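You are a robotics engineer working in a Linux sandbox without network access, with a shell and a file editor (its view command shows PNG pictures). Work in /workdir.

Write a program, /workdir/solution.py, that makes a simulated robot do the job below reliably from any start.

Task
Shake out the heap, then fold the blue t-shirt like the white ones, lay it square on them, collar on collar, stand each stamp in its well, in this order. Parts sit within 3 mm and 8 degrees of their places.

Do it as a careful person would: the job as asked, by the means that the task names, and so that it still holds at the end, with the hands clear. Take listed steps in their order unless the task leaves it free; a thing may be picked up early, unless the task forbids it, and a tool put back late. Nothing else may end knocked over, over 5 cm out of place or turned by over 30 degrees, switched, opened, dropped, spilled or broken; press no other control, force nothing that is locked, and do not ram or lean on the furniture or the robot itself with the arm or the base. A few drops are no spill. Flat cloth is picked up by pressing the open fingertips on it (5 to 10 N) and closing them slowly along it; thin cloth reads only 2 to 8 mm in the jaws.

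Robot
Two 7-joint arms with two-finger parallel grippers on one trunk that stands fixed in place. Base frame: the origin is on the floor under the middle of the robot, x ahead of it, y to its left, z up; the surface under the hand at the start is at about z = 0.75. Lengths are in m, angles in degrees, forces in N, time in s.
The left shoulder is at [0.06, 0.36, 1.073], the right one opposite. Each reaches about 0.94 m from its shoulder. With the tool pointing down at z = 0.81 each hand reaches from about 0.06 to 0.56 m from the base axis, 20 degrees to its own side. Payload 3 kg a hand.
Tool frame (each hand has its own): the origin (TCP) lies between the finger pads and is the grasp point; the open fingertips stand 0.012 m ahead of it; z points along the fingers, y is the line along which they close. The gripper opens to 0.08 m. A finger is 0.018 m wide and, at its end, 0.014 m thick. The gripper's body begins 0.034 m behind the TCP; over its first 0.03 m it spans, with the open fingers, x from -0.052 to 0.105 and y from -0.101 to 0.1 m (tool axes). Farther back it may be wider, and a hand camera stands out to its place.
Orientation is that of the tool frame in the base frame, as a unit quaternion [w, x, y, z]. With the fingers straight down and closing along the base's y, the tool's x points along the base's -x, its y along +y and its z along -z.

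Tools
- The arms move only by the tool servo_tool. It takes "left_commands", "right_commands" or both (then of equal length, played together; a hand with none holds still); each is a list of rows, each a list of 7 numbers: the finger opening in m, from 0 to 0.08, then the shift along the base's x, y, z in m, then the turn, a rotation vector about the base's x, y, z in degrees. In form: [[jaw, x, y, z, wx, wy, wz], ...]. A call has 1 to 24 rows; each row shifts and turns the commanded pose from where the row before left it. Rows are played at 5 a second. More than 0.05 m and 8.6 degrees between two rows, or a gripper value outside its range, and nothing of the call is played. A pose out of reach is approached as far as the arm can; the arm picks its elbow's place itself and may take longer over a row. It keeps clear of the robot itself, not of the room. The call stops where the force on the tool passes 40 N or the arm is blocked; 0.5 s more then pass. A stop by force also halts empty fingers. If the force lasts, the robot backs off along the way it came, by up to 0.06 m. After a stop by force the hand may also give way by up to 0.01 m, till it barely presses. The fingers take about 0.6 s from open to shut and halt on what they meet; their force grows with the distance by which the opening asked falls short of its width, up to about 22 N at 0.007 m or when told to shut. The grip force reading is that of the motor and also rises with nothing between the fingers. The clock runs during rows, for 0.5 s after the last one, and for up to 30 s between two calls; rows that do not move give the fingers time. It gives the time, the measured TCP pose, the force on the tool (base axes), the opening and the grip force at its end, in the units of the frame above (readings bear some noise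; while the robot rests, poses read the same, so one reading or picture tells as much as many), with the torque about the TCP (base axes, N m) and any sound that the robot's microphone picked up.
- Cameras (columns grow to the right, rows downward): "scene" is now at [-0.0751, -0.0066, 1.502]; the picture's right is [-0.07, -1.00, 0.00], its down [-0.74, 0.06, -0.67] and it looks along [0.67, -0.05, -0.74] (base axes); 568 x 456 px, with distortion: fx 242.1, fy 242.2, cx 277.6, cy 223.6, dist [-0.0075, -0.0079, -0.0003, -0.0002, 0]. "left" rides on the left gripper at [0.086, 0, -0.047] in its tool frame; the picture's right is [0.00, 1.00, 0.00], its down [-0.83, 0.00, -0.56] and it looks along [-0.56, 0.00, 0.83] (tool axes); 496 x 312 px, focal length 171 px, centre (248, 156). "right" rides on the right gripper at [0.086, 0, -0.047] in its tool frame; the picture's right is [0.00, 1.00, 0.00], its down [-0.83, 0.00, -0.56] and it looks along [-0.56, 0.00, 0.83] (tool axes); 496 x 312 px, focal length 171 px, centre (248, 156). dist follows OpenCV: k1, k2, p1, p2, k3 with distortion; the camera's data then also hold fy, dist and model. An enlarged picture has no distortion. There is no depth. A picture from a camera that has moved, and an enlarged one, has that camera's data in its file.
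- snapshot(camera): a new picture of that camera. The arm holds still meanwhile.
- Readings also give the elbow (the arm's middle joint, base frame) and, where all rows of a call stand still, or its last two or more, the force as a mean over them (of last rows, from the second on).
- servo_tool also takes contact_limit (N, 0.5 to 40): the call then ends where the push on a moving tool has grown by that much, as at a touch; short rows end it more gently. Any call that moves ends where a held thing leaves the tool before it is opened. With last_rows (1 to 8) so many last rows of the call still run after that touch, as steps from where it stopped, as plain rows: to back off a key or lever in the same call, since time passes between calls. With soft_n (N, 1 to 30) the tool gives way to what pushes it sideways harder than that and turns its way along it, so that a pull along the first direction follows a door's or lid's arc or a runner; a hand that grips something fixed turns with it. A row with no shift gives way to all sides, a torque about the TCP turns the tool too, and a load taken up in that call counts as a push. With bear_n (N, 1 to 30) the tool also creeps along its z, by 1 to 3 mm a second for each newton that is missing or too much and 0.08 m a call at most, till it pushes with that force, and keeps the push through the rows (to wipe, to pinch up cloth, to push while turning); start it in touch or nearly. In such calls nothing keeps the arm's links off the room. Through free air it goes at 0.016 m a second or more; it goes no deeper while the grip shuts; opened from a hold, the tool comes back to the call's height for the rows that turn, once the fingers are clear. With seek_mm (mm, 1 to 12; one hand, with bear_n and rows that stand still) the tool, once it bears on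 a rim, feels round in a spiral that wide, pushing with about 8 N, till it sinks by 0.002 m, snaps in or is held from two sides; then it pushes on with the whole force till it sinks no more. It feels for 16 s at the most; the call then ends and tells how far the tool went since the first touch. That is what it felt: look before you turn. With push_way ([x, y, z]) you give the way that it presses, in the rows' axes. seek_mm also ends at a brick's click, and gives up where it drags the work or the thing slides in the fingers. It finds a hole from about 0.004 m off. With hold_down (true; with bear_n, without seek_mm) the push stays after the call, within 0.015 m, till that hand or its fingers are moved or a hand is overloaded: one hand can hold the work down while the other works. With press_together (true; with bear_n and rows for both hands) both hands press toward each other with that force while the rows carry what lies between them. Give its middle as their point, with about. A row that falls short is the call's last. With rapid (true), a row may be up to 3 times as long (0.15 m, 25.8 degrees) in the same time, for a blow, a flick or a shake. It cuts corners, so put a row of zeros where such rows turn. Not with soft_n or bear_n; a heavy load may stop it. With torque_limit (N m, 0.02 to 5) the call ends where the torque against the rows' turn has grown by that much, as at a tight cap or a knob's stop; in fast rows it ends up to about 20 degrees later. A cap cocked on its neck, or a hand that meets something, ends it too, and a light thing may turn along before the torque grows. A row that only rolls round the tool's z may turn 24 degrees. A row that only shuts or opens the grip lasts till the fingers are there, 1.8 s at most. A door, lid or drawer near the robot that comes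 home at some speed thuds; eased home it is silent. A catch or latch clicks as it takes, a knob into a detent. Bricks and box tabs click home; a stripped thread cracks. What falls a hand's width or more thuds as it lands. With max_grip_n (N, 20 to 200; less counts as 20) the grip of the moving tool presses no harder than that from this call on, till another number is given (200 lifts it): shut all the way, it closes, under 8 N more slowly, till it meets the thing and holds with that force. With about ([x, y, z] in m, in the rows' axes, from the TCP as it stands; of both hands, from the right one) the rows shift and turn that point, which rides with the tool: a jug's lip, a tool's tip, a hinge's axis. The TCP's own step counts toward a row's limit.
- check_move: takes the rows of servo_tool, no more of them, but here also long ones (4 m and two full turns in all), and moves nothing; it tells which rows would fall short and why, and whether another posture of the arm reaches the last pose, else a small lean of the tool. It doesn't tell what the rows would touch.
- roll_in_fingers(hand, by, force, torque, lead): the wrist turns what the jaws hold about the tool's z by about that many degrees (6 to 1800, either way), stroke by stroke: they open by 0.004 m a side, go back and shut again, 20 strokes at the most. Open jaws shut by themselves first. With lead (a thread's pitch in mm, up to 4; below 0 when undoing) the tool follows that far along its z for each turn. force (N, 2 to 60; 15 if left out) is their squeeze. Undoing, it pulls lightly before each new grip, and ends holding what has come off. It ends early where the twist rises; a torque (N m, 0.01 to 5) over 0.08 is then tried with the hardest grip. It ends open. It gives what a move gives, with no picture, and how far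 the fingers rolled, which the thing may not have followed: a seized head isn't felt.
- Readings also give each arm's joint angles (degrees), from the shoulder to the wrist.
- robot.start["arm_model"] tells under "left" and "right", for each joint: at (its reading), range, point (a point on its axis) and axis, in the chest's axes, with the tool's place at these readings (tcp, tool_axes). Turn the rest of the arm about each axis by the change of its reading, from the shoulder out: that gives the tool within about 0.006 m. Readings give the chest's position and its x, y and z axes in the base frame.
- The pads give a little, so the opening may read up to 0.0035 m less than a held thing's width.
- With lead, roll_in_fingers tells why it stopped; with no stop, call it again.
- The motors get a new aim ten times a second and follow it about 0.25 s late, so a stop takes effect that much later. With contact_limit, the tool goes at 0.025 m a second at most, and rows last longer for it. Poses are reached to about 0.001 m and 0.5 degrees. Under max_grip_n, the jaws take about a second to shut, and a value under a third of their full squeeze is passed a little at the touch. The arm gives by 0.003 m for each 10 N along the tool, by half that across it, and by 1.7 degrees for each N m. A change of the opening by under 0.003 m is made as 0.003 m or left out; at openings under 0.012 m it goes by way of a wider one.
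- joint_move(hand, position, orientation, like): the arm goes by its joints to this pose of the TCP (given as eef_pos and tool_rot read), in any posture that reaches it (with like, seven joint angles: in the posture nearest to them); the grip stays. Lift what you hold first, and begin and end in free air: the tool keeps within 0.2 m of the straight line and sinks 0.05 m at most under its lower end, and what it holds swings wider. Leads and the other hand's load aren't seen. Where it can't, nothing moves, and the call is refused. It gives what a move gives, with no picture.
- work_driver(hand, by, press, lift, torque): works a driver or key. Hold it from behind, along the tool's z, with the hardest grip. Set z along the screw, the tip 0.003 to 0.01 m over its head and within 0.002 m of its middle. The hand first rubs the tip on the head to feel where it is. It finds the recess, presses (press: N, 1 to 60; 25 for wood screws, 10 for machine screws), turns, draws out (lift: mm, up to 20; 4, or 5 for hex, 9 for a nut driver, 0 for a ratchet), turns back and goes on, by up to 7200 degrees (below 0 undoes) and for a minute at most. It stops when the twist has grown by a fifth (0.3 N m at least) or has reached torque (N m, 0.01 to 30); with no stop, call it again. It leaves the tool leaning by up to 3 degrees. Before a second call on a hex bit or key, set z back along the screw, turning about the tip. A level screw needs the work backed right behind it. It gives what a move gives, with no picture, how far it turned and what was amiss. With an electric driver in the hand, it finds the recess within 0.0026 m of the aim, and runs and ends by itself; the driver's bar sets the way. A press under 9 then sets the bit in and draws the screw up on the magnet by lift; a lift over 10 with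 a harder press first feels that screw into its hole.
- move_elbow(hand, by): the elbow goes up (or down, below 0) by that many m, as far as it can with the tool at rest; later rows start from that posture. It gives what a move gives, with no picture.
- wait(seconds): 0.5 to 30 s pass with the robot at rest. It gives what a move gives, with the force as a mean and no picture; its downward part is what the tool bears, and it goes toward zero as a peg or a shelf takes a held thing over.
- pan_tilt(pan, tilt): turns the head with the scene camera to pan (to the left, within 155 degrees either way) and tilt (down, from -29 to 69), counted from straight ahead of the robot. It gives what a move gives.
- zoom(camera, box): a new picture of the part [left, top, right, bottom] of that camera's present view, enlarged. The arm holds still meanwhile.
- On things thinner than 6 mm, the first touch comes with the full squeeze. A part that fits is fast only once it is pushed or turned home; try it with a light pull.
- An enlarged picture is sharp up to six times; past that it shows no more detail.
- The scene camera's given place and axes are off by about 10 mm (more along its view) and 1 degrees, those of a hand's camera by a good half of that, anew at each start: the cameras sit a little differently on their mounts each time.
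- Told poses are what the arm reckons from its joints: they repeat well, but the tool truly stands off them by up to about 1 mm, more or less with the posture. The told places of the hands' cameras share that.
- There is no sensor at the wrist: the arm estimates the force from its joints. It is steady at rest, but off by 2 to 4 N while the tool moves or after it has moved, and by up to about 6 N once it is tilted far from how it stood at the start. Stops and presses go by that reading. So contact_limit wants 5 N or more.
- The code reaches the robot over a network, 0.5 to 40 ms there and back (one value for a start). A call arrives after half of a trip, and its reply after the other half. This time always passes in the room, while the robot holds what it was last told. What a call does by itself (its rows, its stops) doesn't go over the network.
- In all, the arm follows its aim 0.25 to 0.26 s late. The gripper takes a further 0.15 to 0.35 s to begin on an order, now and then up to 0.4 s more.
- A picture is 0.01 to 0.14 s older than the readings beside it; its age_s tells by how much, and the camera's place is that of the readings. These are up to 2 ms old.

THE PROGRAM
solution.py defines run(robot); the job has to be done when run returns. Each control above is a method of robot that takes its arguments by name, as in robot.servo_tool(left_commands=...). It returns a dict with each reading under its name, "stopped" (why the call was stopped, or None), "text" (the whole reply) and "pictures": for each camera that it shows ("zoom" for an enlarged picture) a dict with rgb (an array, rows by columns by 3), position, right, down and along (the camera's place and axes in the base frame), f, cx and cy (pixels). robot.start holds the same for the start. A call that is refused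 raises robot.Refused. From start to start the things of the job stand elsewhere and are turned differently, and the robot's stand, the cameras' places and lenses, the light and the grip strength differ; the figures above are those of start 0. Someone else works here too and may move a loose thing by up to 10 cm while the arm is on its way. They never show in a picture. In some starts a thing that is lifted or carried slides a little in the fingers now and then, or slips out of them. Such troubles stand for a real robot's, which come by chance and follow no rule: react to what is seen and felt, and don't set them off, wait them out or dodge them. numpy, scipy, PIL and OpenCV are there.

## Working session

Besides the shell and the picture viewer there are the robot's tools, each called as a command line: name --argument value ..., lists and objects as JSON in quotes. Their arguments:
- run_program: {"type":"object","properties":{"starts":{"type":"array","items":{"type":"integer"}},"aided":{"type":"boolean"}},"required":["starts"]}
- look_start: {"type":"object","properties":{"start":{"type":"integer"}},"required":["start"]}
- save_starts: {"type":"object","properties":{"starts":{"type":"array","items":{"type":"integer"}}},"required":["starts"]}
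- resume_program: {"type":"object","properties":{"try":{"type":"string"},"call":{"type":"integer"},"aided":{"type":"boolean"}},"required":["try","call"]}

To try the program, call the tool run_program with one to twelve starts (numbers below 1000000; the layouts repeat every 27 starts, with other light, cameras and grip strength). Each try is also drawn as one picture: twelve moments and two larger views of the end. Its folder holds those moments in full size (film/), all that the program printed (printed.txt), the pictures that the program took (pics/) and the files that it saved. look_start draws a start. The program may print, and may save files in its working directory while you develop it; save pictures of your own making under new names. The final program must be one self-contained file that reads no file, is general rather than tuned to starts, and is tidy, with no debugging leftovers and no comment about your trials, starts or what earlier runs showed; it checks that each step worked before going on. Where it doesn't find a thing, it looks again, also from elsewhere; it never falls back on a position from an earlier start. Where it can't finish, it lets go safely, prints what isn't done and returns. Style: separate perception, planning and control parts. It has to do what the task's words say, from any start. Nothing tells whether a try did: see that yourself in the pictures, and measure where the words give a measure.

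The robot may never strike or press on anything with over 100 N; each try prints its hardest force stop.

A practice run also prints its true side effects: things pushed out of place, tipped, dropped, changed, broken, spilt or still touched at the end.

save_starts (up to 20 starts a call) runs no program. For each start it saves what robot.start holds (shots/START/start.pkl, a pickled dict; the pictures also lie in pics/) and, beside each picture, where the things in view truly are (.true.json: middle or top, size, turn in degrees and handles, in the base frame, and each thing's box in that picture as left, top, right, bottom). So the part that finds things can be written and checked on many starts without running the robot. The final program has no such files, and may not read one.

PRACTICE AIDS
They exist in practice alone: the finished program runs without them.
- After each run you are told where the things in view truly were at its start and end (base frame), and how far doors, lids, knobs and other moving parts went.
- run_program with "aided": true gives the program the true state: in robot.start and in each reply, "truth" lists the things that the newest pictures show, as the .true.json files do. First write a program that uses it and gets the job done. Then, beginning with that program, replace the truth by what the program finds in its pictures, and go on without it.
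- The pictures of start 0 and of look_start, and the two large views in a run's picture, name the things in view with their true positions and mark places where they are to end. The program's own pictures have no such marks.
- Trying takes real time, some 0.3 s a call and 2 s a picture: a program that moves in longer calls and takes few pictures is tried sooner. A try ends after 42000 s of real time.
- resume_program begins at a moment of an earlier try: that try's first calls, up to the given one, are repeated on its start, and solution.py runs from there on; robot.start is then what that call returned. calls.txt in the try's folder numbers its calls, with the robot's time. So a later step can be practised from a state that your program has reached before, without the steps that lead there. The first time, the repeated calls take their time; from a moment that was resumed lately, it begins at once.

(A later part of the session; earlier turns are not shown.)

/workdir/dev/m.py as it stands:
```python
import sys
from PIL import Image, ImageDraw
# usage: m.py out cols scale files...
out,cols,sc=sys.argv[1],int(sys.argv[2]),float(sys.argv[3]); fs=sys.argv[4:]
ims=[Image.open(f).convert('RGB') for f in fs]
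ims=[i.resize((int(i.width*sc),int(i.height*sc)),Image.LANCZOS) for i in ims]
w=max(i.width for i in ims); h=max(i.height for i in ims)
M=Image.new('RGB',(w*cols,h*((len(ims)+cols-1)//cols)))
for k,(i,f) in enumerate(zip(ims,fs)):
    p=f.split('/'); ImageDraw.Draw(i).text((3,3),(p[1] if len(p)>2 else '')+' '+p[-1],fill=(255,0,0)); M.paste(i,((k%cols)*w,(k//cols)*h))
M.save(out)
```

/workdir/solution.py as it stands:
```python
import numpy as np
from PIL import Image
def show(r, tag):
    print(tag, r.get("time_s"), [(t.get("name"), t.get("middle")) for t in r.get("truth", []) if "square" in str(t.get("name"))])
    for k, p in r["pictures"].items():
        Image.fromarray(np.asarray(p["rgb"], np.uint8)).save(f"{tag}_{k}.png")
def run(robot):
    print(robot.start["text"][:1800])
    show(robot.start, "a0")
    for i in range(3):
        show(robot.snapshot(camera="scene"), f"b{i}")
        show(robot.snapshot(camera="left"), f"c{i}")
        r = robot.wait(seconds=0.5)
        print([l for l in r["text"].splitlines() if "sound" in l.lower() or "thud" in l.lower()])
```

resume_program --try "037_start522" --call 343 --aided true

```text
start 522: the program ran to its end; ended at 432 s after 9 calls; force stops 0; side effects: none; picture: runs/038_start522/film.png
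truly, at the start (base frame, m): blue t-shirt middle [0.645, -0.288, 0.782], its own corners (two of the hem, then the upper outer ends) [[0.73, -0.273, 0.752], [0.654, -0.293, 0.751], [0.597, -0.19, 0.751], [0.702, -0.362, 0.751]], the middle of its top edge [0.556, -0.261, 0.752], 20% lying open; stamp holder middle [0.696, 0.076, 0.768], turned -90.0 degrees; round stamp middle [0.551, -0.078, 0.765], turned 3.0 degrees; square stamp middle [0.47, -0.13, 0.775], turned 107.0 degrees; triangular stamp middle [0.55, 0.075, 0.784], turned -80.0 degrees; hexagonal stamp middle [0.5, 0.015, 0.784], turned 89.0 degrees; oval stamp middle [0.572, 0.144, 0.784], turned 83.0 degrees; stamp board middle [0.626, 0.076, 0.754], turned -90.0 degrees; folded white t-shirt middle [0.613, -0.533, 0.781], turned -68.0 degrees; folded white t-shirt middle [0.615, -0.54, 0.76], turned -71.0 degrees
truly, at the end (base frame, m): blue t-shirt middle [0.595, -0.529, 0.807], its own corners (two of the hem, then the upper outer ends) [[0.688, -0.463, 0.799], [0.682, -0.539, 0.802], [0.62, -0.572, 0.806], [0.636, -0.557, 0.803]], the middle of its top edge [0.705, -0.498, 0.793], 27% lying open; stamp holder middle [0.696, 0.076, 0.768], turned -90.0 degrees; round stamp middle [0.722, 0.132, 0.792], turned -45.0 degrees; triangular stamp middle [0.555, 0.226, 0.776], turned -90.0 degrees; hexagonal stamp middle [0.691, 0.225, 0.776], turned 87.0 degrees; oval stamp middle [0.572, 0.144, 0.784], turned 83.0 degrees; stamp board middle [0.626, 0.076, 0.754], turned -90.0 degrees; folded white t-shirt middle [0.607, -0.523, 0.781], turned -73.0 degrees; folded white t-shirt middle [0.61, -0.525, 0.76], turned -75.0 degrees
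time_s: 427.9
left_eef_pos: [0.6891, 0.1195, 0.8515]
left_tool_rot: [-0.004, 0.944, 0.329, -0.001]
left_wrist_force: [0.1, 0.7, 0.7]
left_wrist_torque: [-0.1, 0.2, 0.05]
left_width: 0.0
left_finger_force: 21.5
left_joint angles: [1.1, 40.2, 22.8, 97.0, -20.3, 47.4, -108.6]
left_elbow: [0.3221, 0.3228, 1.2649]
right_eef_pos: [0.6691, -0.6008, 1.0612]
right_tool_rot: [0.0, 0.985, -0.174, -0.001]
right_wrist_force: [1.3, 0.8, -0.1]
right_wrist_torque: [0.07, 0.15, -0.08]
right_width: 0.0796
right_finger_force: 0.0
right_joint angles: [4.3, 21.8, -30.4, 93.7, 11.7, 67.7, -188.7]
right_elbow: [0.2459, -0.388, 1.3401]
left joints allow a turn about the tool's z of: [110.0, -270.0]
chest position: [-0.0002, 0.0, 1.0728]
chest axes: [[1.0, -0.0001, 0.0001], [0.0001, 1.0, -0.0001], [-0.0001, 0.0001, 1.0]]
head pan, tilt: [-6.4, 47.0]
stopped in row 9 (left hand): the held thing left the tool; the commanded pose is now the measured one
a0 427.9 [('square stamp', None)]
b0 None [('square stamp', None)]
c0 None [('square stamp', None)]
['heard: thud']
b1 None [('square stamp', None)]
c1 None [('square stamp', None)]
[]
b2 None [('square stamp', None)]
c2 None [('square stamp', None)]
[]
```

```bash
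cd /workdir; R=runs/038_start522; python dev/m.py v/a.png 3 0.9 $(ls $R/a0_*.png $R/b0_*.png $R/c0_*.png $R/b1_*.png 2>/dev/null); ls $R/*.png | head -20; cat $R/calls.txt | tail -10; grep -n "def run" -A42 src/e1_arms.py | head -90
```

```text
runs/038_start522/b0_scene.png
runs/038_start522/b1_scene.png
runs/038_start522/b2_scene.png
runs/038_start522/c0_left.png
runs/038_start522/c1_left.png
runs/038_start522/c2_left.png
runs/038_start522/film.png
343 427.9 s servo_tool
344 427.9 s snapshot
345 428.1 s snapshot
346 429.2 s wait
347 429.2 s snapshot
348 429.4 s snapshot
349 430.5 s wait
350 430.5 s snapshot
351 430.7 s snapshot
352 431.8 s wait
78:    def run(self, *legs, **options):
79-        if not self.attempt(*legs, **options):
80-            raise Trouble("a hand could not follow its path")
81-
82-    def way_to(self, goals):
83-        """Legs through free air to the goals, if possible such that the robot expects to follow them."""
84-        ways = travel_ways(self.pose, goals)
85-        return next((way for way in ways if len(ways) == 1 or self.can(*way)), ways[0])
86-
87-    def travel(self, still=0, **goals):
88-        self.run(*self.way_to(goals), *[goals] * still)
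89-
90-    def settle(self, hand, goal):
91-        """Brings the measured pose to the goal more closely than one move does."""
92-        for _ in range(2):
93-            tool, aim = self.tool(hand), self.pose[hand]
94-            miss, twist = goal.p - tool.p, goal.R @ tool.R.T
95-            if np.linalg.norm(miss * [1, 1, 0.3]) > 0.0005 or np.linalg.norm(turn_vector(twist)) > 0.7:
96-                self.run({hand: aim.fitted(aim.p + miss, twist @ aim.R), "rows": 2, "step": 0.008})
97-
98-    def lift_elbow(self, hand):
99-        sag = arm_joints(hand, self.pose[hand])[0][2] - self.state[hand + "_elbow"][2]
100-        if sag > 0.04:
101-            self.call("move_elbow", hand=hand, by=float(sag))
102-            LOG("   elbow", hand, round(sag, 3), STATE(self))  #D
103-
104-    def swing(self, hand, pose):
105-        """Takes an empty hand by its joints to a pose and the arm to its plain posture; False if the robot finds no way."""
106-        with suppress(Trouble):
107-            stopped = self.call("joint_move", hand=hand, position=pose.p.tolist(),
108-                                orientation=np.roll(Rotation.from_matrix(pose.R).as_quat(), 1).tolist(),
109-                                like=[float(angle) for angle in plain_posture(hand, pose)])["stopped"]
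110-            LOG("   swing", hand, stopped, np.round(self.state[hand + "_joint angles"]), round(self.miss({hand: pose}), 4))  #D
111-            pose = pose.but(jaw=self.pose[hand].jaw)
112-            self.pose[hand] = pose.fitted(self.tool(hand).p, self.tool(hand).R) if stopped else pose
113-            return not stopped
114-        LOG("   no swing", hand)  #D
115-        return False
116-
117-    def unwind(self, hand):
118-        """Turns an upper arm or a forearm back that has wound up toward its stops; the hand must be empty."""
119-        joints, pose = self.state[hand + "_joint angles"], self.pose[hand]
120-        if abs(joints[2]) > (35 if joints[1] < 5 else 50) or abs(joints[4]) > 90:
```

View /workdir/v/a.png

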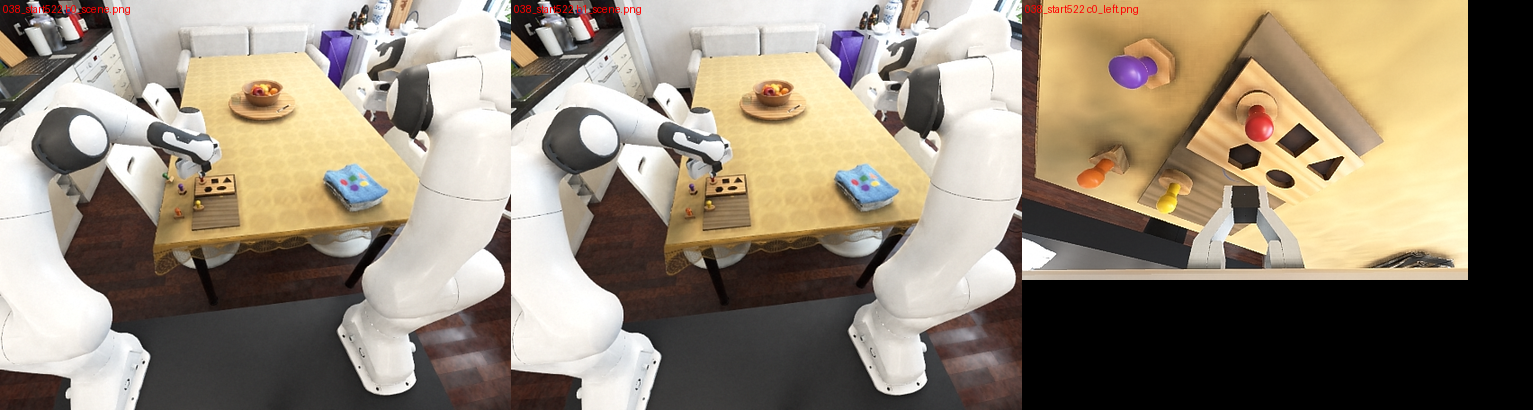

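```bash
cd /workdir && cp solution_v15_final.py solution.py && md5sum solution.py
```

```text
b73df241aa2d0272432c32a0134d3a7a  solution.py
```

run_program --starts '[540,541,542,543,544,546,547,548,550,551,553,554]'

```text
start 540: the program ran to its end; ended at 502 s after 449 calls; force stops 0; side effects: none; picture: runs/039_start540/film.png
truly, at the start (base frame, m): blue t-shirt middle [0.595, -0.238, 0.782], its own corners (two of the hem, then the upper outer ends) [[0.68, -0.224, 0.752], [0.604, -0.243, 0.751], [0.547, -0.14, 0.751], [0.652, -0.312, 0.751]], the middle of its top edge [0.505, -0.211, 0.752], 20% lying open; stamp holder middle [0.646, 0.126, 0.768], turned -90.0 degrees; round stamp middle [0.434, 0.042, 0.784], turned -55.0 degrees; square stamp middle [0.528, 0.112, 0.784], turned 146.0 degrees; triangular stamp middle [0.465, 0.124, 0.784], turned -115.0 degrees; hexagonal stamp middle [0.544, -0.021, 0.764], turned -147.0 degrees; oval stamp middle [0.44, 0.236, 0.775], turned 153.0 degrees; folded white t-shirt middle [0.588, -0.493, 0.781], turned -83.0 degrees; stamp board middle [0.576, 0.126, 0.754], turned -90.0 degrees; folded white t-shirt middle [0.59, -0.497, 0.76], turned -85.0 degrees
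truly, at the end (base frame, m): blue t-shirt middle [0.566, -0.484, 0.809], its own corners (two of the hem, then the upper outer ends) [[0.658, -0.427, 0.796], [0.645, -0.501, 0.806], [0.579, -0.527, 0.809], [0.584, -0.465, 0.801]], the middle of its top edge [0.683, -0.467, 0.793], 25% lying open; stamp holder middle [0.646, 0.126, 0.768], turned -90.0 degrees; round stamp middle [0.671, 0.182, 0.792], turned -45.0 degrees; square stamp middle [0.671, 0.126, 0.792], turned -180.0 degrees; triangular stamp middle [0.671, 0.069, 0.792], turned -91.0 degrees; hexagonal stamp middle [0.62, 0.155, 0.792], turned 90.0 degrees; oval stamp middle [0.62, 0.097, 0.792], turned 90.0 degrees; folded white t-shirt middle [0.584, -0.484, 0.781], turned -81.0 degrees; folded white t-shirt middle [0.586, -0.484, 0.76], turned -83.0 degrees

start 541: the program ran to its end; ended at 518 s after 434 calls; force stops 0; side effects: none; picture: runs/039_start541/film.png
truly, at the start (base frame, m): blue t-shirt middle [0.545, -0.288, 0.782], its own corners (two of the hem, then the upper outer ends) [[0.63, -0.273, 0.752], [0.554, -0.293, 0.751], [0.497, -0.19, 0.751], [0.602, -0.362, 0.751]], the middle of its top edge [0.456, -0.261, 0.752], 20% lying open; stamp holder middle [0.596, 0.076, 0.768], turned -90.0 degrees; round stamp middle [0.489, -0.039, 0.779], turned 54.0 degrees; square stamp middle [0.361, 0.184, 0.775], turned -132.0 degrees; triangular stamp middle [0.39, -0.008, 0.784], turned 178.0 degrees; hexagonal stamp middle [0.478, 0.103, 0.784], turned -27.0 degrees; oval stamp middle [0.47, 0.184, 0.781], turned -87.0 degrees; stamp board middle [0.526, 0.076, 0.754], turned -90.0 degrees; folded white t-shirt middle [0.541, -0.643, 0.781], turned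 -63.0 degrees
truly, at the end (base frame, m): blue t-shirt middle [0.529, -0.639, 0.807], its own corners (two of the hem, then the upper outer ends) [[0.593, -0.524, 0.802], [0.622, -0.645, 0.8], [0.593, -0.666, 0.813], [0.538, -0.637, 0.798]], the middle of its top edge [0.635, -0.585, 0.793], 28% lying open; stamp holder middle [0.596, 0.076, 0.768], turned -90.0 degrees; round stamp middle [0.621, 0.132, 0.792], turned 45.0 degrees; square stamp middle [0.621, 0.076, 0.792], turned -90.0 degrees; triangular stamp middle [0.615, 0.015, 0.792], turned 150.0 degrees; hexagonal stamp middle [0.57, 0.104, 0.792], turned -30.0 degrees; oval stamp middle [0.57, 0.047, 0.792], turned -90.0 degrees; folded white t-shirt middle [0.546, -0.625, 0.781], turned -61.0 degrees; folded white t-shirt middle [0.548, -0.635, 0.76], turned -64.0 degrees

start 542: the program ran to its end; ended at 450 s after 410 calls; force stops 0; side effects: none; picture: runs/039_start542/film.png
truly, at the start (base frame, m): blue t-shirt middle [0.647, -0.22, 0.782], its own corners (two of the hem, then the upper outer ends) [[0.562, -0.235, 0.752], [0.638, -0.215, 0.751], [0.695, -0.318, 0.751], [0.59, -0.146, 0.751]], the middle of its top edge [0.736, -0.247, 0.752], 20% lying open; stamp holder middle [0.696, 0.126, 0.768], turned -90.0 degrees; round stamp middle [0.496, 0.032, 0.784], turned -128.0 degrees; square stamp middle [0.566, 0.2, 0.784], turned -50.0 degrees; triangular stamp middle [0.515, 0.124, 0.784], turned -115.0 degrees; hexagonal stamp middle [0.571, 0.042, 0.784], turned -41.0 degrees; oval stamp middle [0.476, 0.2, 0.784], turned -94.0 degrees; stamp board middle [0.626, 0.126, 0.754], turned -90.0 degrees; folded white t-shirt middle [0.598, -0.579,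 0.781], turned -99.0 degrees; folded white t-shirt middle [0.595, -0.592, 0.76], turned -101.0 degrees
truly, at the end (base frame, m): blue t-shirt middle [0.585, -0.576, 0.805], its own corners (two of the hem, then the upper outer ends) [[0.694, -0.541, 0.802], [0.678, -0.627, 0.807], [0.611, -0.544, 0.805], [0.612, -0.622, 0.8]], the middle of its top edge [0.694, -0.588, 0.797], 27% lying open; stamp holder middle [0.696, 0.126, 0.768], turned -90.0 degrees; round stamp middle [0.721, 0.182, 0.792], turned -134.0 degrees; square stamp middle [0.721, 0.126, 0.792], turned -91.0 degrees; triangular stamp middle [0.722, 0.07, 0.792], turned -89.0 degrees; hexagonal stamp middle [0.67, 0.155, 0.792], turned -30.0 degrees; oval stamp middle [0.67, 0.097, 0.792], turned -90.0 degrees; folded white t-shirt middle [0.597, -0.58, 0.781], turned -95.0 degrees; folded white t-shirt middle [0.596, -0.591, 0.76], turned -98.0 degrees

start 543: the program ran to its end; ended at 470 s after 413 calls; force stops 0; side effects: none; picture: runs/039_start543/film.png
truly, at the start (base frame, m): blue t-shirt middle [0.595, -0.288, 0.782], its own corners (two of the hem, then the upper outer ends) [[0.68, -0.274, 0.752], [0.604, -0.293, 0.751], [0.547, -0.19, 0.751], [0.652, -0.362, 0.751]], the middle of its top edge [0.505, -0.261, 0.752], 20% lying open; stamp holder middle [0.646, 0.076, 0.768], turned -90.0 degrees; round stamp middle [0.447, -0.041, 0.779], turned 29.0 degrees; square stamp middle [0.555, 0.127, 0.784], turned -146.0 degrees; triangular stamp middle [0.465, 0.074, 0.784], turned -115.0 degrees; hexagonal stamp middle [0.485, 0.141, 0.784], turned 172.0 degrees; oval stamp middle [0.433, 0.183, 0.782], turned 86.0 degrees; stamp board middle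 [0.576, 0.076, 0.754], turned -90.0 degrees
truly, at the end (base frame, m): blue t-shirt middle [0.53, -0.58, 0.808], its own corners (two of the hem, then the upper outer ends) [[0.621, -0.537, 0.815], [0.612, -0.611, 0.802], [0.553, -0.63, 0.808], [0.563, -0.571, 0.797]], the middle of its top edge [0.636, -0.566, 0.793], 26% lying open; stamp holder middle [0.646, 0.076, 0.768], turned -90.0 degrees; round stamp middle [0.671, 0.132, 0.792], turned 29.0 degrees; square stamp middle [0.671, 0.076, 0.792], turned -180.0 degrees; triangular stamp middle [0.671, 0.02, 0.792], turned -90.0 degrees; hexagonal stamp middle [0.62, 0.105, 0.792], turned 150.0 degrees; oval stamp middle [0.62, 0.047, 0.792], turned 90.0 degrees; folded white t-shirt middle [0.547, -0.579, 0.781], turned -85.0 degrees; folded white t-shirt middle [0.55, -0.583, 0.76], turned -88.0 degrees

start 544: the program ran to its end; ended at 512 s after 446 calls; force stops 0; side effects: none; picture: runs/039_start544/film.png
truly, at the start (base frame, m): blue t-shirt middle [0.595, -0.088, 0.782], its own corners (two of the hem, then the upper outer ends) [[0.68, -0.073, 0.752], [0.604, -0.093, 0.751], [0.547, 0.01, 0.751], [0.652, -0.162, 0.751]], the middle of its top edge [0.506, -0.061, 0.752], 20% lying open; stamp holder middle [0.646, 0.276, 0.768], turned -90.0 degrees; round stamp middle [0.42, 0.124, 0.765], turned -176.0 degrees; square stamp middle [0.532, 0.365, 0.784], turned 111.0 degrees; triangular stamp middle [0.51, 0.207, 0.784], turned -90.0 degrees; hexagonal stamp middle [0.55, 0.26, 0.784], turned 11.0 degrees; oval stamp middle [0.427, 0.256, 0.784], turned -75.0 degrees; stamp board middle [0.576, 0.276, 0.754], turned -90.0 degrees
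truly, at the end (base frame, m): blue t-shirt middle [0.568, -0.408, 0.807], its own corners (two of the hem, then the upper outer ends) [[0.66, -0.377, 0.8], [0.672, -0.429, 0.798], [0.571, -0.446, 0.815], [0.603, -0.36, 0.806]], the middle of its top edge [0.676, -0.39, 0.793], 26% lying open; stamp holder middle [0.646, 0.276, 0.768], turned -90.0 degrees; round stamp middle [0.671, 0.332, 0.792], turned 166.0 degrees; square stamp middle [0.671, 0.276, 0.792], turned 90.0 degrees; triangular stamp middle [0.672, 0.22, 0.792], turned -91.0 degrees; hexagonal stamp middle [0.621, 0.305, 0.792], turned -30.0 degrees; oval stamp middle [0.621, 0.247, 0.792], turned -90.0 degrees; folded white t-shirt middle [0.581, -0.408, 0.781], turned -82.0 degrees; folded white t-shirt middle [0.583, -0.41, 0.76], turned -84.0 degrees

start 546: the program ran to its end; ended at 586 s after 559 calls; force stops 0; side effects: none; picture: runs/039_start546/film.png
truly, at the start (base frame, m): blue t-shirt middle [0.647, -0.17, 0.782], its own corners (two of the hem, then the upper outer ends) [[0.562, -0.185, 0.752], [0.638, -0.165, 0.751], [0.695, -0.268, 0.751], [0.59, -0.096, 0.751]], the middle of its top edge [0.736, -0.197, 0.752], 20% lying open; stamp holder middle [0.696, 0.176, 0.768], turned -90.0 degrees; round stamp middle [0.472, 0.062, 0.779], turned 102.0 degrees; square stamp middle [0.473, 0.165, 0.784], turned -159.0 degrees; triangular stamp middle [0.54, 0.109, 0.784], turned -86.0 degrees; hexagonal stamp middle [0.601, 0.109, 0.784], turned -39.0 degrees; oval stamp middle [0.588, 0.321, 0.762], turned 145.0 degrees; stamp board middle [0.626, 0.176, 0.754], turned -90.0 degrees
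truly, at the end (base frame, m): blue t-shirt middle [0.602, -0.51, 0.806], its own corners (two of the hem, then the upper outer ends) [[0.653, -0.371, 0.79], [0.698, -0.515, 0.796], [0.636, -0.573, 0.802], [0.632, -0.497, 0.804]], the middle of its top edge [0.713, -0.466, 0.793], 29% lying open; stamp holder middle [0.696, 0.177, 0.768], turned -90.0 degrees; round stamp middle [0.721, 0.233, 0.792], turned 89.0 degrees; square stamp middle [0.721, 0.177, 0.792], turned 180.0 degrees; triangular stamp middle [0.722, 0.122, 0.792], turned -90.0 degrees; hexagonal stamp middle [0.67, 0.206, 0.792], turned -30.0 degrees; oval stamp middle [0.67, 0.148, 0.792], turned 91.0 degrees; folded white t-shirt middle [0.609, -0.502, 0.781], turned -63.0 degrees; folded white t-shirt middle [0.611, -0.511, 0.76], turned -66.0 degrees

start 547: the program ran to its end; ended at 561 s after 492 calls; force stops 0; side effects: none; picture: runs/039_start547/film.png
truly, at the start (base frame, m): blue t-shirt middle [0.595, -0.238, 0.782], its own corners (two of the hem, then the upper outer ends) [[0.68, -0.224, 0.752], [0.604, -0.243, 0.751], [0.547, -0.14, 0.751], [0.652, -0.312, 0.751]], the middle of its top edge [0.505, -0.211, 0.752], 20% lying open; stamp holder middle [0.646, 0.126, 0.768], turned -90.0 degrees; round stamp middle [0.427, 0.048, 0.784], turned -133.0 degrees; square stamp middle [0.53, 0.213, 0.784], turned 34.0 degrees; triangular stamp middle [0.521, 0.143, 0.784], turned 62.0 degrees; hexagonal stamp middle [0.508, -0.021, 0.764], turned -36.0 degrees; oval stamp middle [0.48, 0.283, 0.762], turned 173.0 degrees; stamp board middle [0.576, 0.126, 0.754], turned -90.0 degrees; folded white t-shirt middle [0.572, -0.588, 0.781], turned -57.0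 degrees
truly, at the end (base frame, m): blue t-shirt middle [0.57, -0.58, 0.805], its own corners (two of the hem, then the upper outer ends) [[0.63, -0.48, 0.799], [0.666, -0.553, 0.81], [0.583, -0.617, 0.802], [0.579, -0.551, 0.796]], the middle of its top edge [0.663, -0.521, 0.795], 27% lying open; stamp holder middle [0.645, 0.126, 0.768], turned -90.0 degrees; round stamp middle [0.671, 0.182, 0.792], turned -135.0 degrees; square stamp middle [0.67, 0.126, 0.792], turned 0.0 degrees; triangular stamp middle [0.663, 0.074, 0.792], turned 29.0 degrees; hexagonal stamp middle [0.619, 0.156, 0.792], turned 30.0 degrees; oval stamp middle [0.619, 0.098, 0.792], turned 90.0 degrees; folded white t-shirt middle [0.59, -0.568, 0.781], turned -53.0 degrees; folded white t-shirt middle [0.592, -0.576, 0.76], turned -56.0 degrees

start 548: the program ran to its end; ended at 460 s after 400 calls; force stops 0; side effects: none; picture: runs/039_start548/film.png
truly, at the start (base frame, m): blue t-shirt middle [0.645, -0.238, 0.782], its own corners (two of the hem, then the upper outer ends) [[0.73, -0.223, 0.752], [0.654, -0.243, 0.751], [0.597, -0.14, 0.751], [0.702, -0.312, 0.751]], the middle of its top edge [0.556, -0.211, 0.752], 20% lying open; stamp holder middle [0.696, 0.126, 0.768], turned -90.0 degrees; round stamp middle [0.508, 0.064, 0.784], turned -90.0 degrees; square stamp middle [0.605, 0.18, 0.784], turned -102.0 degrees; triangular stamp middle [0.588, 0.085, 0.784], turned -37.0 degrees; hexagonal stamp middle [0.597, 0.245, 0.779], turned 18.0 degrees; oval stamp middle [0.475, 0.204, 0.784], turned -149.0 degrees; stamp board middle [0.626, 0.126, 0.754], turned -90.0 degrees; folded white t-shirt middle [0.646, -0.485, 0.781], turned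 -101.0 degrees; folded white t-shirt middle [0.643, -0.497, 0.76], turned -103.0 degrees
truly, at the end (base frame, m): blue t-shirt middle [0.638, -0.484, 0.808], its own corners (two of the hem, then the upper outer ends) [[0.749, -0.457, 0.8], [0.708, -0.551, 0.803], [0.639, -0.548, 0.805], [0.656, -0.532, 0.813]], the middle of its top edge [0.741, -0.494, 0.793], 25% lying open; stamp holder middle [0.697, 0.127, 0.768], turned -90.0 degrees; round stamp middle [0.723, 0.183, 0.792], turned -90.0 degrees; square stamp middle [0.723, 0.127, 0.792], turned -90.0 degrees; triangular stamp middle [0.716, 0.074, 0.792], turned 30.0 degrees; hexagonal stamp middle [0.671, 0.156, 0.792], turned 30.0 degrees; oval stamp middle [0.671, 0.097, 0.792], turned -91.0 degrees; folded white t-shirt middle [0.649, -0.484, 0.781], turned -100.0 degrees; folded white t-shirt middle [0.647, -0.495, 0.76], turned -102.0 degrees

start 550: the program ran to its end; ended at 510 s after 440 calls; force stops 0; side effects: none; picture: runs/039_start550/film.png
truly, at the start (base frame, m): blue t-shirt middle [0.645, -0.138, 0.782], its own corners (two of the hem, then the upper outer ends) [[0.73, -0.124, 0.752], [0.654, -0.143, 0.751], [0.597, -0.04, 0.751], [0.702, -0.212, 0.751]], the middle of its top edge [0.556, -0.111, 0.752], 20% lying open; stamp holder middle [0.696, 0.226, 0.768], turned -90.0 degrees; round stamp middle [0.481, 0.073, 0.765], turned 177.0 degrees; square stamp middle [0.45, 0.24, 0.779], turned 170.0 degrees; triangular stamp middle [0.515, 0.224, 0.784], turned -115.0 degrees; hexagonal stamp middle [0.607, 0.157, 0.784], turned 75.0 degrees; oval stamp middle [0.595, 0.287, 0.784], turned -170.0 degrees; stamp board middle [0.626, 0.226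, 0.754], turned -90.0 degrees; folded white t-shirt middle [0.627, -0.434, 0.781], turned -80.0 degrees; folded white t-shirt middle [0.629, -0.436, 0.76], turned -83.0 degrees
truly, at the end (base frame, m): blue t-shirt middle [0.616, -0.425, 0.806], its own corners (two of the hem, then the upper outer ends) [[0.719, -0.374, 0.797], [0.714, -0.451, 0.798], [0.64, -0.485, 0.81], [0.634, -0.449, 0.8]], the middle of its top edge [0.727, -0.408, 0.793], 27% lying open; stamp holder middle [0.696, 0.226, 0.768], turned -90.0 degrees; round stamp middle [0.721, 0.282, 0.792], turned -164.0 degrees; square stamp middle [0.722, 0.225, 0.792], turned 180.0 degrees; triangular stamp middle [0.722, 0.169, 0.792], turned -90.0 degrees; hexagonal stamp middle [0.67, 0.255, 0.792], turned 90.0 degrees; oval stamp middle [0.67, 0.197, 0.792], turned -91.0 degrees; folded white t-shirt middle [0.627, -0.426, 0.781], turned -84.0 degrees; folded white t-shirt middle [0.629, -0.43, 0.76], turned -86.0 degrees

start 551: the program ran to its end; ended at 489 s after 442 calls; force stops 0; side effects: none; picture: runs/039_start551/film.png
truly, at the start (base frame, m): blue t-shirt middle [0.647, -0.22, 0.782], its own corners (two of the hem, then the upper outer ends) [[0.562, -0.235, 0.752], [0.638, -0.215, 0.751], [0.695, -0.318, 0.751], [0.59, -0.146, 0.751]], the middle of its top edge [0.736, -0.247, 0.752], 20% lying open; stamp holder middle [0.696, 0.126, 0.768], turned -90.0 degrees; round stamp middle [0.523, 0.05, 0.784], turned -172.0 degrees; square stamp middle [0.475, 0.2, 0.784], turned 33.0 degrees; triangular stamp middle [0.531, 0.113, 0.784], turned 49.0 degrees; hexagonal stamp middle [0.592, 0.103, 0.784], turned 102.0 degrees; oval stamp middle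 [0.535, 0.284, 0.762], turned -177.0 degrees; stamp board middle [0.626, 0.126, 0.754], turned -90.0 degrees
truly, at the end (base frame, m): blue t-shirt middle [0.588, -0.544, 0.807], its own corners (two of the hem, then the upper outer ends) [[0.721, -0.488, 0.778], [0.661, -0.592, 0.805], [0.588, -0.61, 0.818], [0.609, -0.552, 0.8]], the middle of its top edge [0.7, -0.569, 0.794], 28% lying open; stamp holder middle [0.696, 0.126, 0.768], turned -90.0 degrees; round stamp middle [0.721, 0.182, 0.792], turned -179.0 degrees; square stamp middle [0.721, 0.125, 0.792], turned 0.0 degrees; triangular stamp middle [0.714, 0.074, 0.792], turned 29.0 degrees; hexagonal stamp middle [0.67, 0.155, 0.792], turned 90.0 degrees; oval stamp middle [0.67, 0.097, 0.792], turned 89.0 degrees; folded white t-shirt middle [0.602, -0.549, 0.781], turned -107.0 degrees; folded white t-shirt middle [0.599, -0.554, 0.76], turned -109.0 degrees

start 553: the program ran to its end; ended at 475 s after 434 calls; force stops 0; side effects: none; picture: runs/039_start553/film.png
truly, at the start (base frame, m): blue t-shirt middle [0.597, -0.17, 0.782], its own corners (two of the hem, then the upper outer ends) [[0.512, -0.185, 0.752], [0.588, -0.165, 0.751], [0.645, -0.268, 0.751], [0.54, -0.096, 0.751]], the middle of its top edge [0.686, -0.197, 0.752], 20% lying open; stamp holder middle [0.646, 0.176, 0.768], turned -90.0 degrees; round stamp middle [0.495, 0.256, 0.784], turned -160.0 degrees; square stamp middle [0.551, 0.222, 0.784], turned -104.0 degrees; triangular stamp middle [0.465, 0.174, 0.784], turned -115.0 degrees; hexagonal stamp middle [0.537, 0.124, 0.784], turned 21.0 degrees; oval stamp middle [0.412, 0.284, 0.775], turned -100.0 degrees; stamp board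 middle [0.576, 0.176, 0.754], turned -90.0 degrees
truly, at the end (base frame, m): blue t-shirt middle [0.57, -0.549, 0.807], its own corners (two of the hem, then the upper outer ends) [[0.642, -0.456, 0.803], [0.66, -0.537, 0.81], [0.616, -0.583, 0.804], [0.586, -0.527, 0.803]], the middle of its top edge [0.668, -0.498, 0.793], 26% lying open; stamp holder middle [0.646, 0.175, 0.768], turned -90.0 degrees; round stamp middle [0.671, 0.231, 0.792], turned -166.0 degrees; square stamp middle [0.671, 0.176, 0.792], turned -90.0 degrees; triangular stamp middle [0.671, 0.119, 0.792], turned -90.0 degrees; hexagonal stamp middle [0.62, 0.205, 0.792], turned 30.0 degrees; oval stamp middle [0.62, 0.146, 0.792], turned -91.0 degrees; folded white t-shirt middle [0.58, -0.542, 0.781], turned -59.0 degrees; folded white t-shirt middle [0.582, -0.551, 0.76], turned -61.0 degrees

start 554: the program ran to its end; ended at 1394 s after 1002 calls; force stops 0; side effects: none; picture: runs/039_start554/film.png
truly, at the start (base frame, m): blue t-shirt middle [0.695, -0.238, 0.782], its own corners (two of the hem, then the upper outer ends) [[0.78, -0.223, 0.752], [0.704, -0.243, 0.751], [0.647, -0.14, 0.751], [0.752, -0.312, 0.751]], the middle of its top edge [0.606, -0.211, 0.752], 20% lying open; stamp holder middle [0.746, 0.126, 0.768], turned -90.0 degrees; round stamp middle [0.542, 0.042, 0.784], turned -37.0 degrees; square stamp middle [0.657, 0.196, 0.784], turned -7.0 degrees; triangular stamp middle [0.655, -0.026, 0.767], turned 10.0 degrees; hexagonal stamp middle [0.565, 0.21, 0.784], turned 27.0 degrees; oval stamp middle [0.479, 0.12, 0.761], turned 121.0 degrees; stamp board middle [0.676, 0.126, 0.754], turned -90.0 degrees; folded white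 t-shirt middle [0.714, -0.522, 0.781], turned -61.0 degrees
truly, at the end (base frame, m): blue t-shirt middle [0.73, -0.502, 0.806], its own corners (two of the hem, then the upper outer ends) [[0.779, -0.421, 0.799], [0.826, -0.509, 0.801], [0.756, -0.486, 0.816], [0.776, -0.487, 0.811]], the middle of its top edge [0.837, -0.457, 0.791], 30% lying open; stamp holder middle [0.748, 0.127, 0.768], turned -89.0 degrees; round stamp middle [0.771, 0.183, 0.792], turned -30.0 degrees; square stamp middle [0.773, 0.127, 0.792], turned 1.0 degrees; triangular stamp middle [0.767, 0.075, 0.792], turned 31.0 degrees; hexagonal stamp middle [0.721, 0.156, 0.792], turned 31.0 degrees; oval stamp middle [0.722, 0.098, 0.792], turned 91.0 degrees; folded white t-shirt middle [0.734, -0.509, 0.781], turned -66.0 degrees; folded white t-shirt middle [0.738, -0.509, 0.76], turned -69.0 degrees
```

```bash
cd /workdir; md5sum solution.py solution_v15_final.py; for s in 540 541 542 543 544 546 547 548 550 551 553 554; do echo -n "$s: "; cut -c1-200 runs/039_start$s/printed.txt | head -4; echo; done; python dev/judge.py 039 v/a.png 540:0.584,-0.484,-81 541:0.546,-0.625,-61 542:0.597,-0.58,-95 543:0.547,-0.579,-85 544:0.581,-0.408,-82 546:0.609,-0.502,-63 547:0.59,-0.568,-53 548:0.649,-0.484,-100 550:0.627,-0.426,-84 551:0.602,-0.549,-107 553:0.58,-0.542,-59 554:0.734,-0.509,-66
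```

```text
b73df241aa2d0272432c32a0134d3a7a  solution.py
b73df241aa2d0272432c32a0134d3a7a  solution_v15_final.py
540: 
541: 
542: 
543: 
544: 
546: 
547: 
548: 
550: 
551: 
553: 
554: 
```

View /workdir/v/a.png

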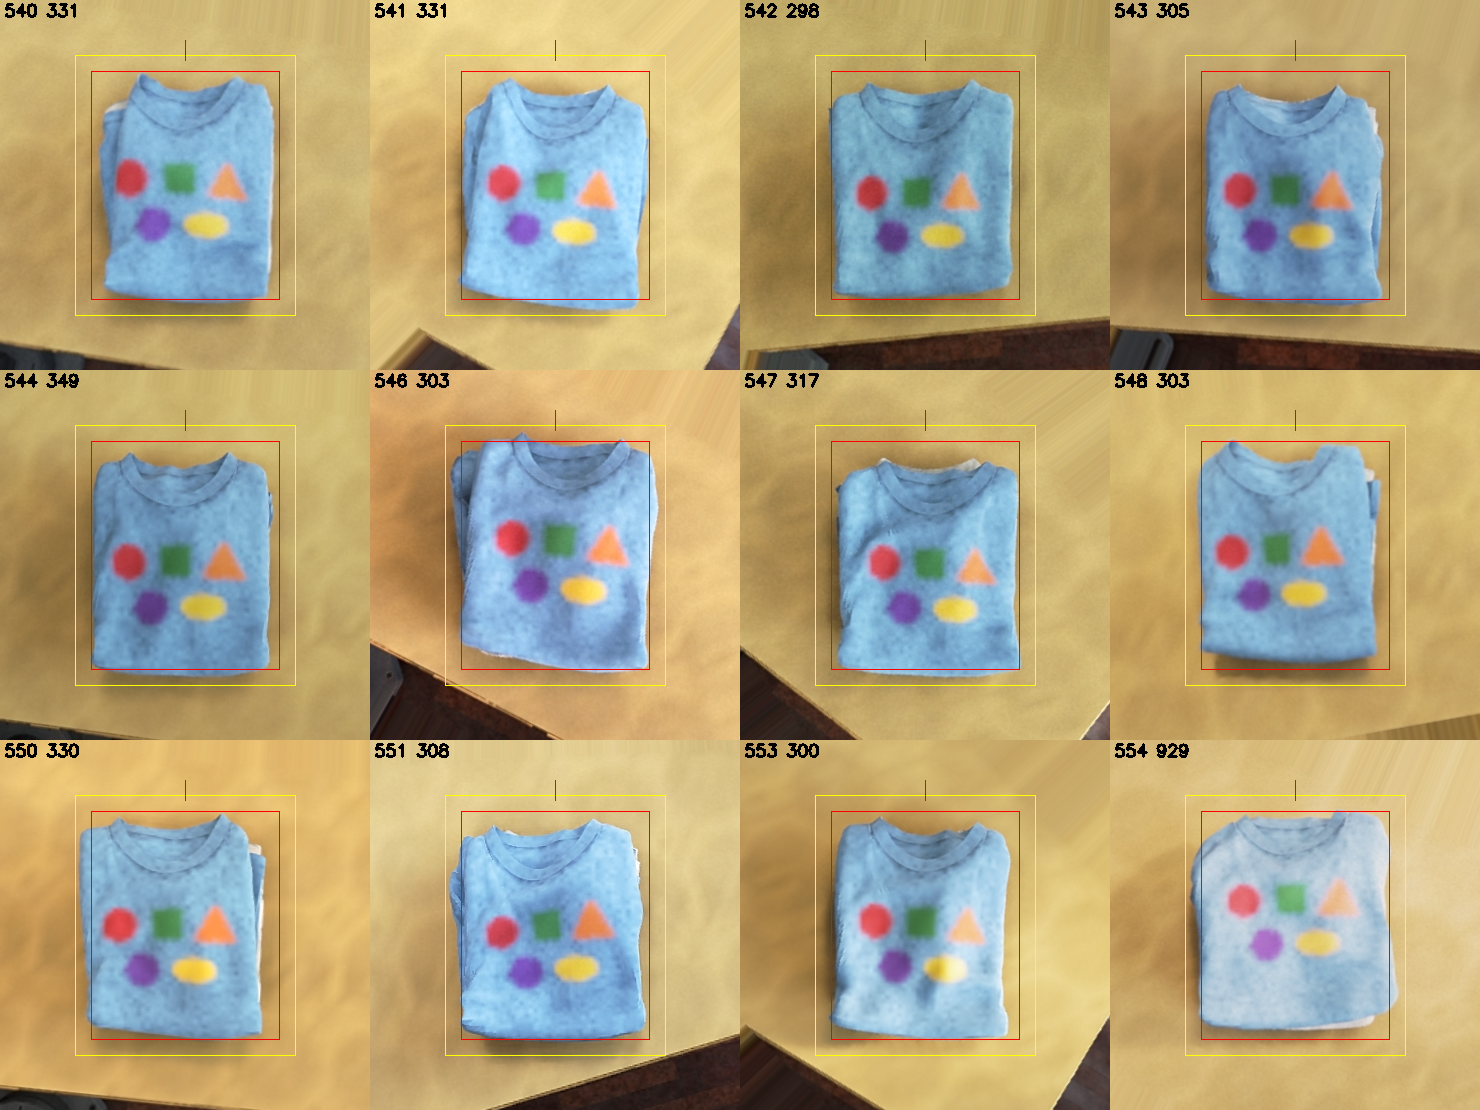

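```bash
cd /workdir && cat > dev/scan.py <<'EOF'
import glob,re
for run in sorted(glob.glob('runs/037_start*')+glob.glob('runs/039_start*')):
    L=[l.split() for l in open(run+'/calls.txt')]; L=[l for l in L if len(l)>=4]
    k={'servo_tool':'S','check_move':'c','zoom':'Z','wait':'w','move_elbow':'','joint_move':'j','snapshot':'n'}
    L=[l for l in L if k.get(l[3],'?')]; s=''.join(k.get(l[3],'?') for l in L)
    ins=[m.start() for m in re.finditer('ZSSZZ',s)]
    first=ins[0] if ins else len(s)
    odd=[L[m.start()][0] for m in re.finditer('cSZS{3,5}(?=c|j)',s) if m.start()>first-25]
    print(run[-3:],'inserts',len(ins),'in-hand looks',s.count('ZZ'),'takes without insert in seating phase at calls',odd,'waits',s.count('w'))
EOF
python dev/scan.py
python - <<'EOF'
import glob,subprocess
fs=[]
for s,n in ((546,303),(551,308),(554,929)):
    a=[f for f in sorted(glob.glob(f'/workdir/runs/039_start{s}/pics/*_zoom.png')) if int(f.split('/')[-1].split('_')[0])<=n][-4:]
    fs+=[f.replace('/workdir/','') for f in a]
subprocess.run(['python','dev/m.py','v/a.png','4','0.75']+fs,cwd='/workdir')
EOF
```

```text
501 inserts 5 in-hand looks 12 takes without insert in seating phase at calls [] waits 2
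502 inserts 5 in-hand looks 11 takes without insert in seating phase at calls [] waits 3
506 inserts 5 in-hand looks 11 takes without insert in seating phase at calls ['288'] waits 3
507 inserts 5 in-hand looks 11 takes without insert in seating phase at calls [] waits 3
512 inserts 5 in-hand looks 11 takes without insert in seating phase at calls [] waits 3
518 inserts 6 in-hand looks 17 takes without insert in seating phase at calls ['331'] waits 6
522 inserts 5 in-hand looks 13 takes without insert in seating phase at calls ['339'] waits 3
525 inserts 5 in-hand looks 10 takes without insert in seating phase at calls [] waits 3
531 inserts 5 in-hand looks 10 takes without insert in seating phase at calls ['554'] waits 7
532 inserts 5 in-hand looks 10 takes without insert in seating phase at calls [] waits 3
535 inserts 6 in-hand looks 17 takes without insert in seating phase at calls ['283'] waits 3
536 inserts 5 in-hand looks 11 takes without insert in seating phase at calls ['415'] waits 3
540 inserts 5 in-hand looks 10 takes without insert in seating phase at calls [] waits 3
541 inserts 5 in-hand looks 11 takes without insert in seating phase at calls [] waits 3
542 inserts 5 in-hand looks 10 takes without insert in seating phase at calls [] waits 2
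543 inserts 5 in-hand looks 11 takes without insert in seating phase at calls ['260'] waits 3
544 inserts 6 in-hand looks 11 takes without insert in seating phase at calls [] waits 3
546 inserts 7 in-hand looks 21 takes without insert in seating phase at calls ['419'] waits 2
547 inserts 6 in-hand looks 18 takes without insert in seating phase at calls ['433'] waits 3
548 inserts 5 in-hand looks 10 takes without insert in seating phase at calls ['258'] waits 3
550 inserts 5 in-hand looks 12 takes without insert in seating phase at calls ['282'] waits 3
551 inserts 5 in-hand looks 13 takes without insert in seating phase at calls ['263', '403'] waits 2
553 inserts 5 in-hand looks 11 takes without insert in seating phase at calls [] waits 3
554 inserts 5 in-hand looks 14 takes without insert in seating phase at calls ['858'] waits 14
```

View /workdir/v/a.png

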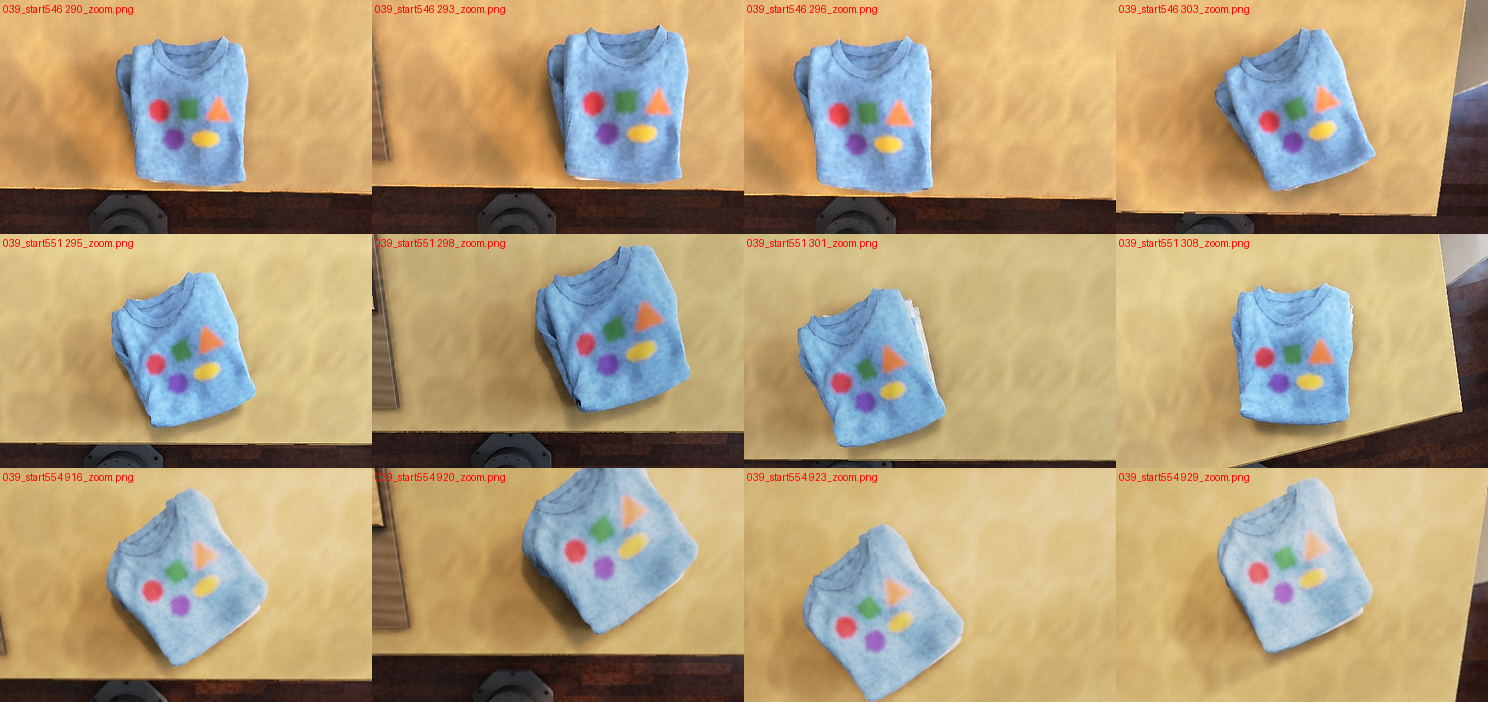

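```bash
cd /workdir && python - <<'EOF'
import glob,subprocess,re
fs=[]
for s,c in ((506,288),(518,331),(531,554),(535,283),(536,415),(543,260),(546,419),(547,433),(548,258),(550,282),(551,263),(551,403),(554,858)):
    run=glob.glob(f'runs/03[79]_start{s}')[0]
    z=[int(l.split()[0]) for l in open(run+'/calls.txt') if l.strip().endswith('zoom')]
    P=sorted(glob.glob(run+'/pics/*_zoom.png'),key=lambda f:int(f.split('/')[-1].split('_')[0])); k=next(i for i,n in enumerate(z) if n>=c)
    fs+=P[k:k+2]
subprocess.run(['python','dev/m.py','v/a.png','6','0.5']+fs)
fs=[]
for s in (518,535,544,546,547):
    run=glob.glob(f'runs/03[79]_start{s}')[0]
    L=[l.split() for l in open(run+'/calls.txt')]; k={'servo_tool':'S','check_move':'c','zoom':'Z','wait':'w','move_elbow':'','joint_move':'j','snapshot':'n'}
    t=''.join(k.get(l[3],'?') for l in L if len(l)>=4); P=sorted(glob.glob(run+'/pics/*_zoom.png'),key=lambda f:int(f.split('/')[-1].split('_')[0]))
    a=[P[t[:m.start()].count('Z')+1] for m in re.finditer('ZSSZZ',t)]; fs+=a+[a[-1]]*(7-len(a))
subprocess.run(['python','dev/m.py','v/b.png','7','0.42']+fs)
EOF
```

```text
(no output)
```

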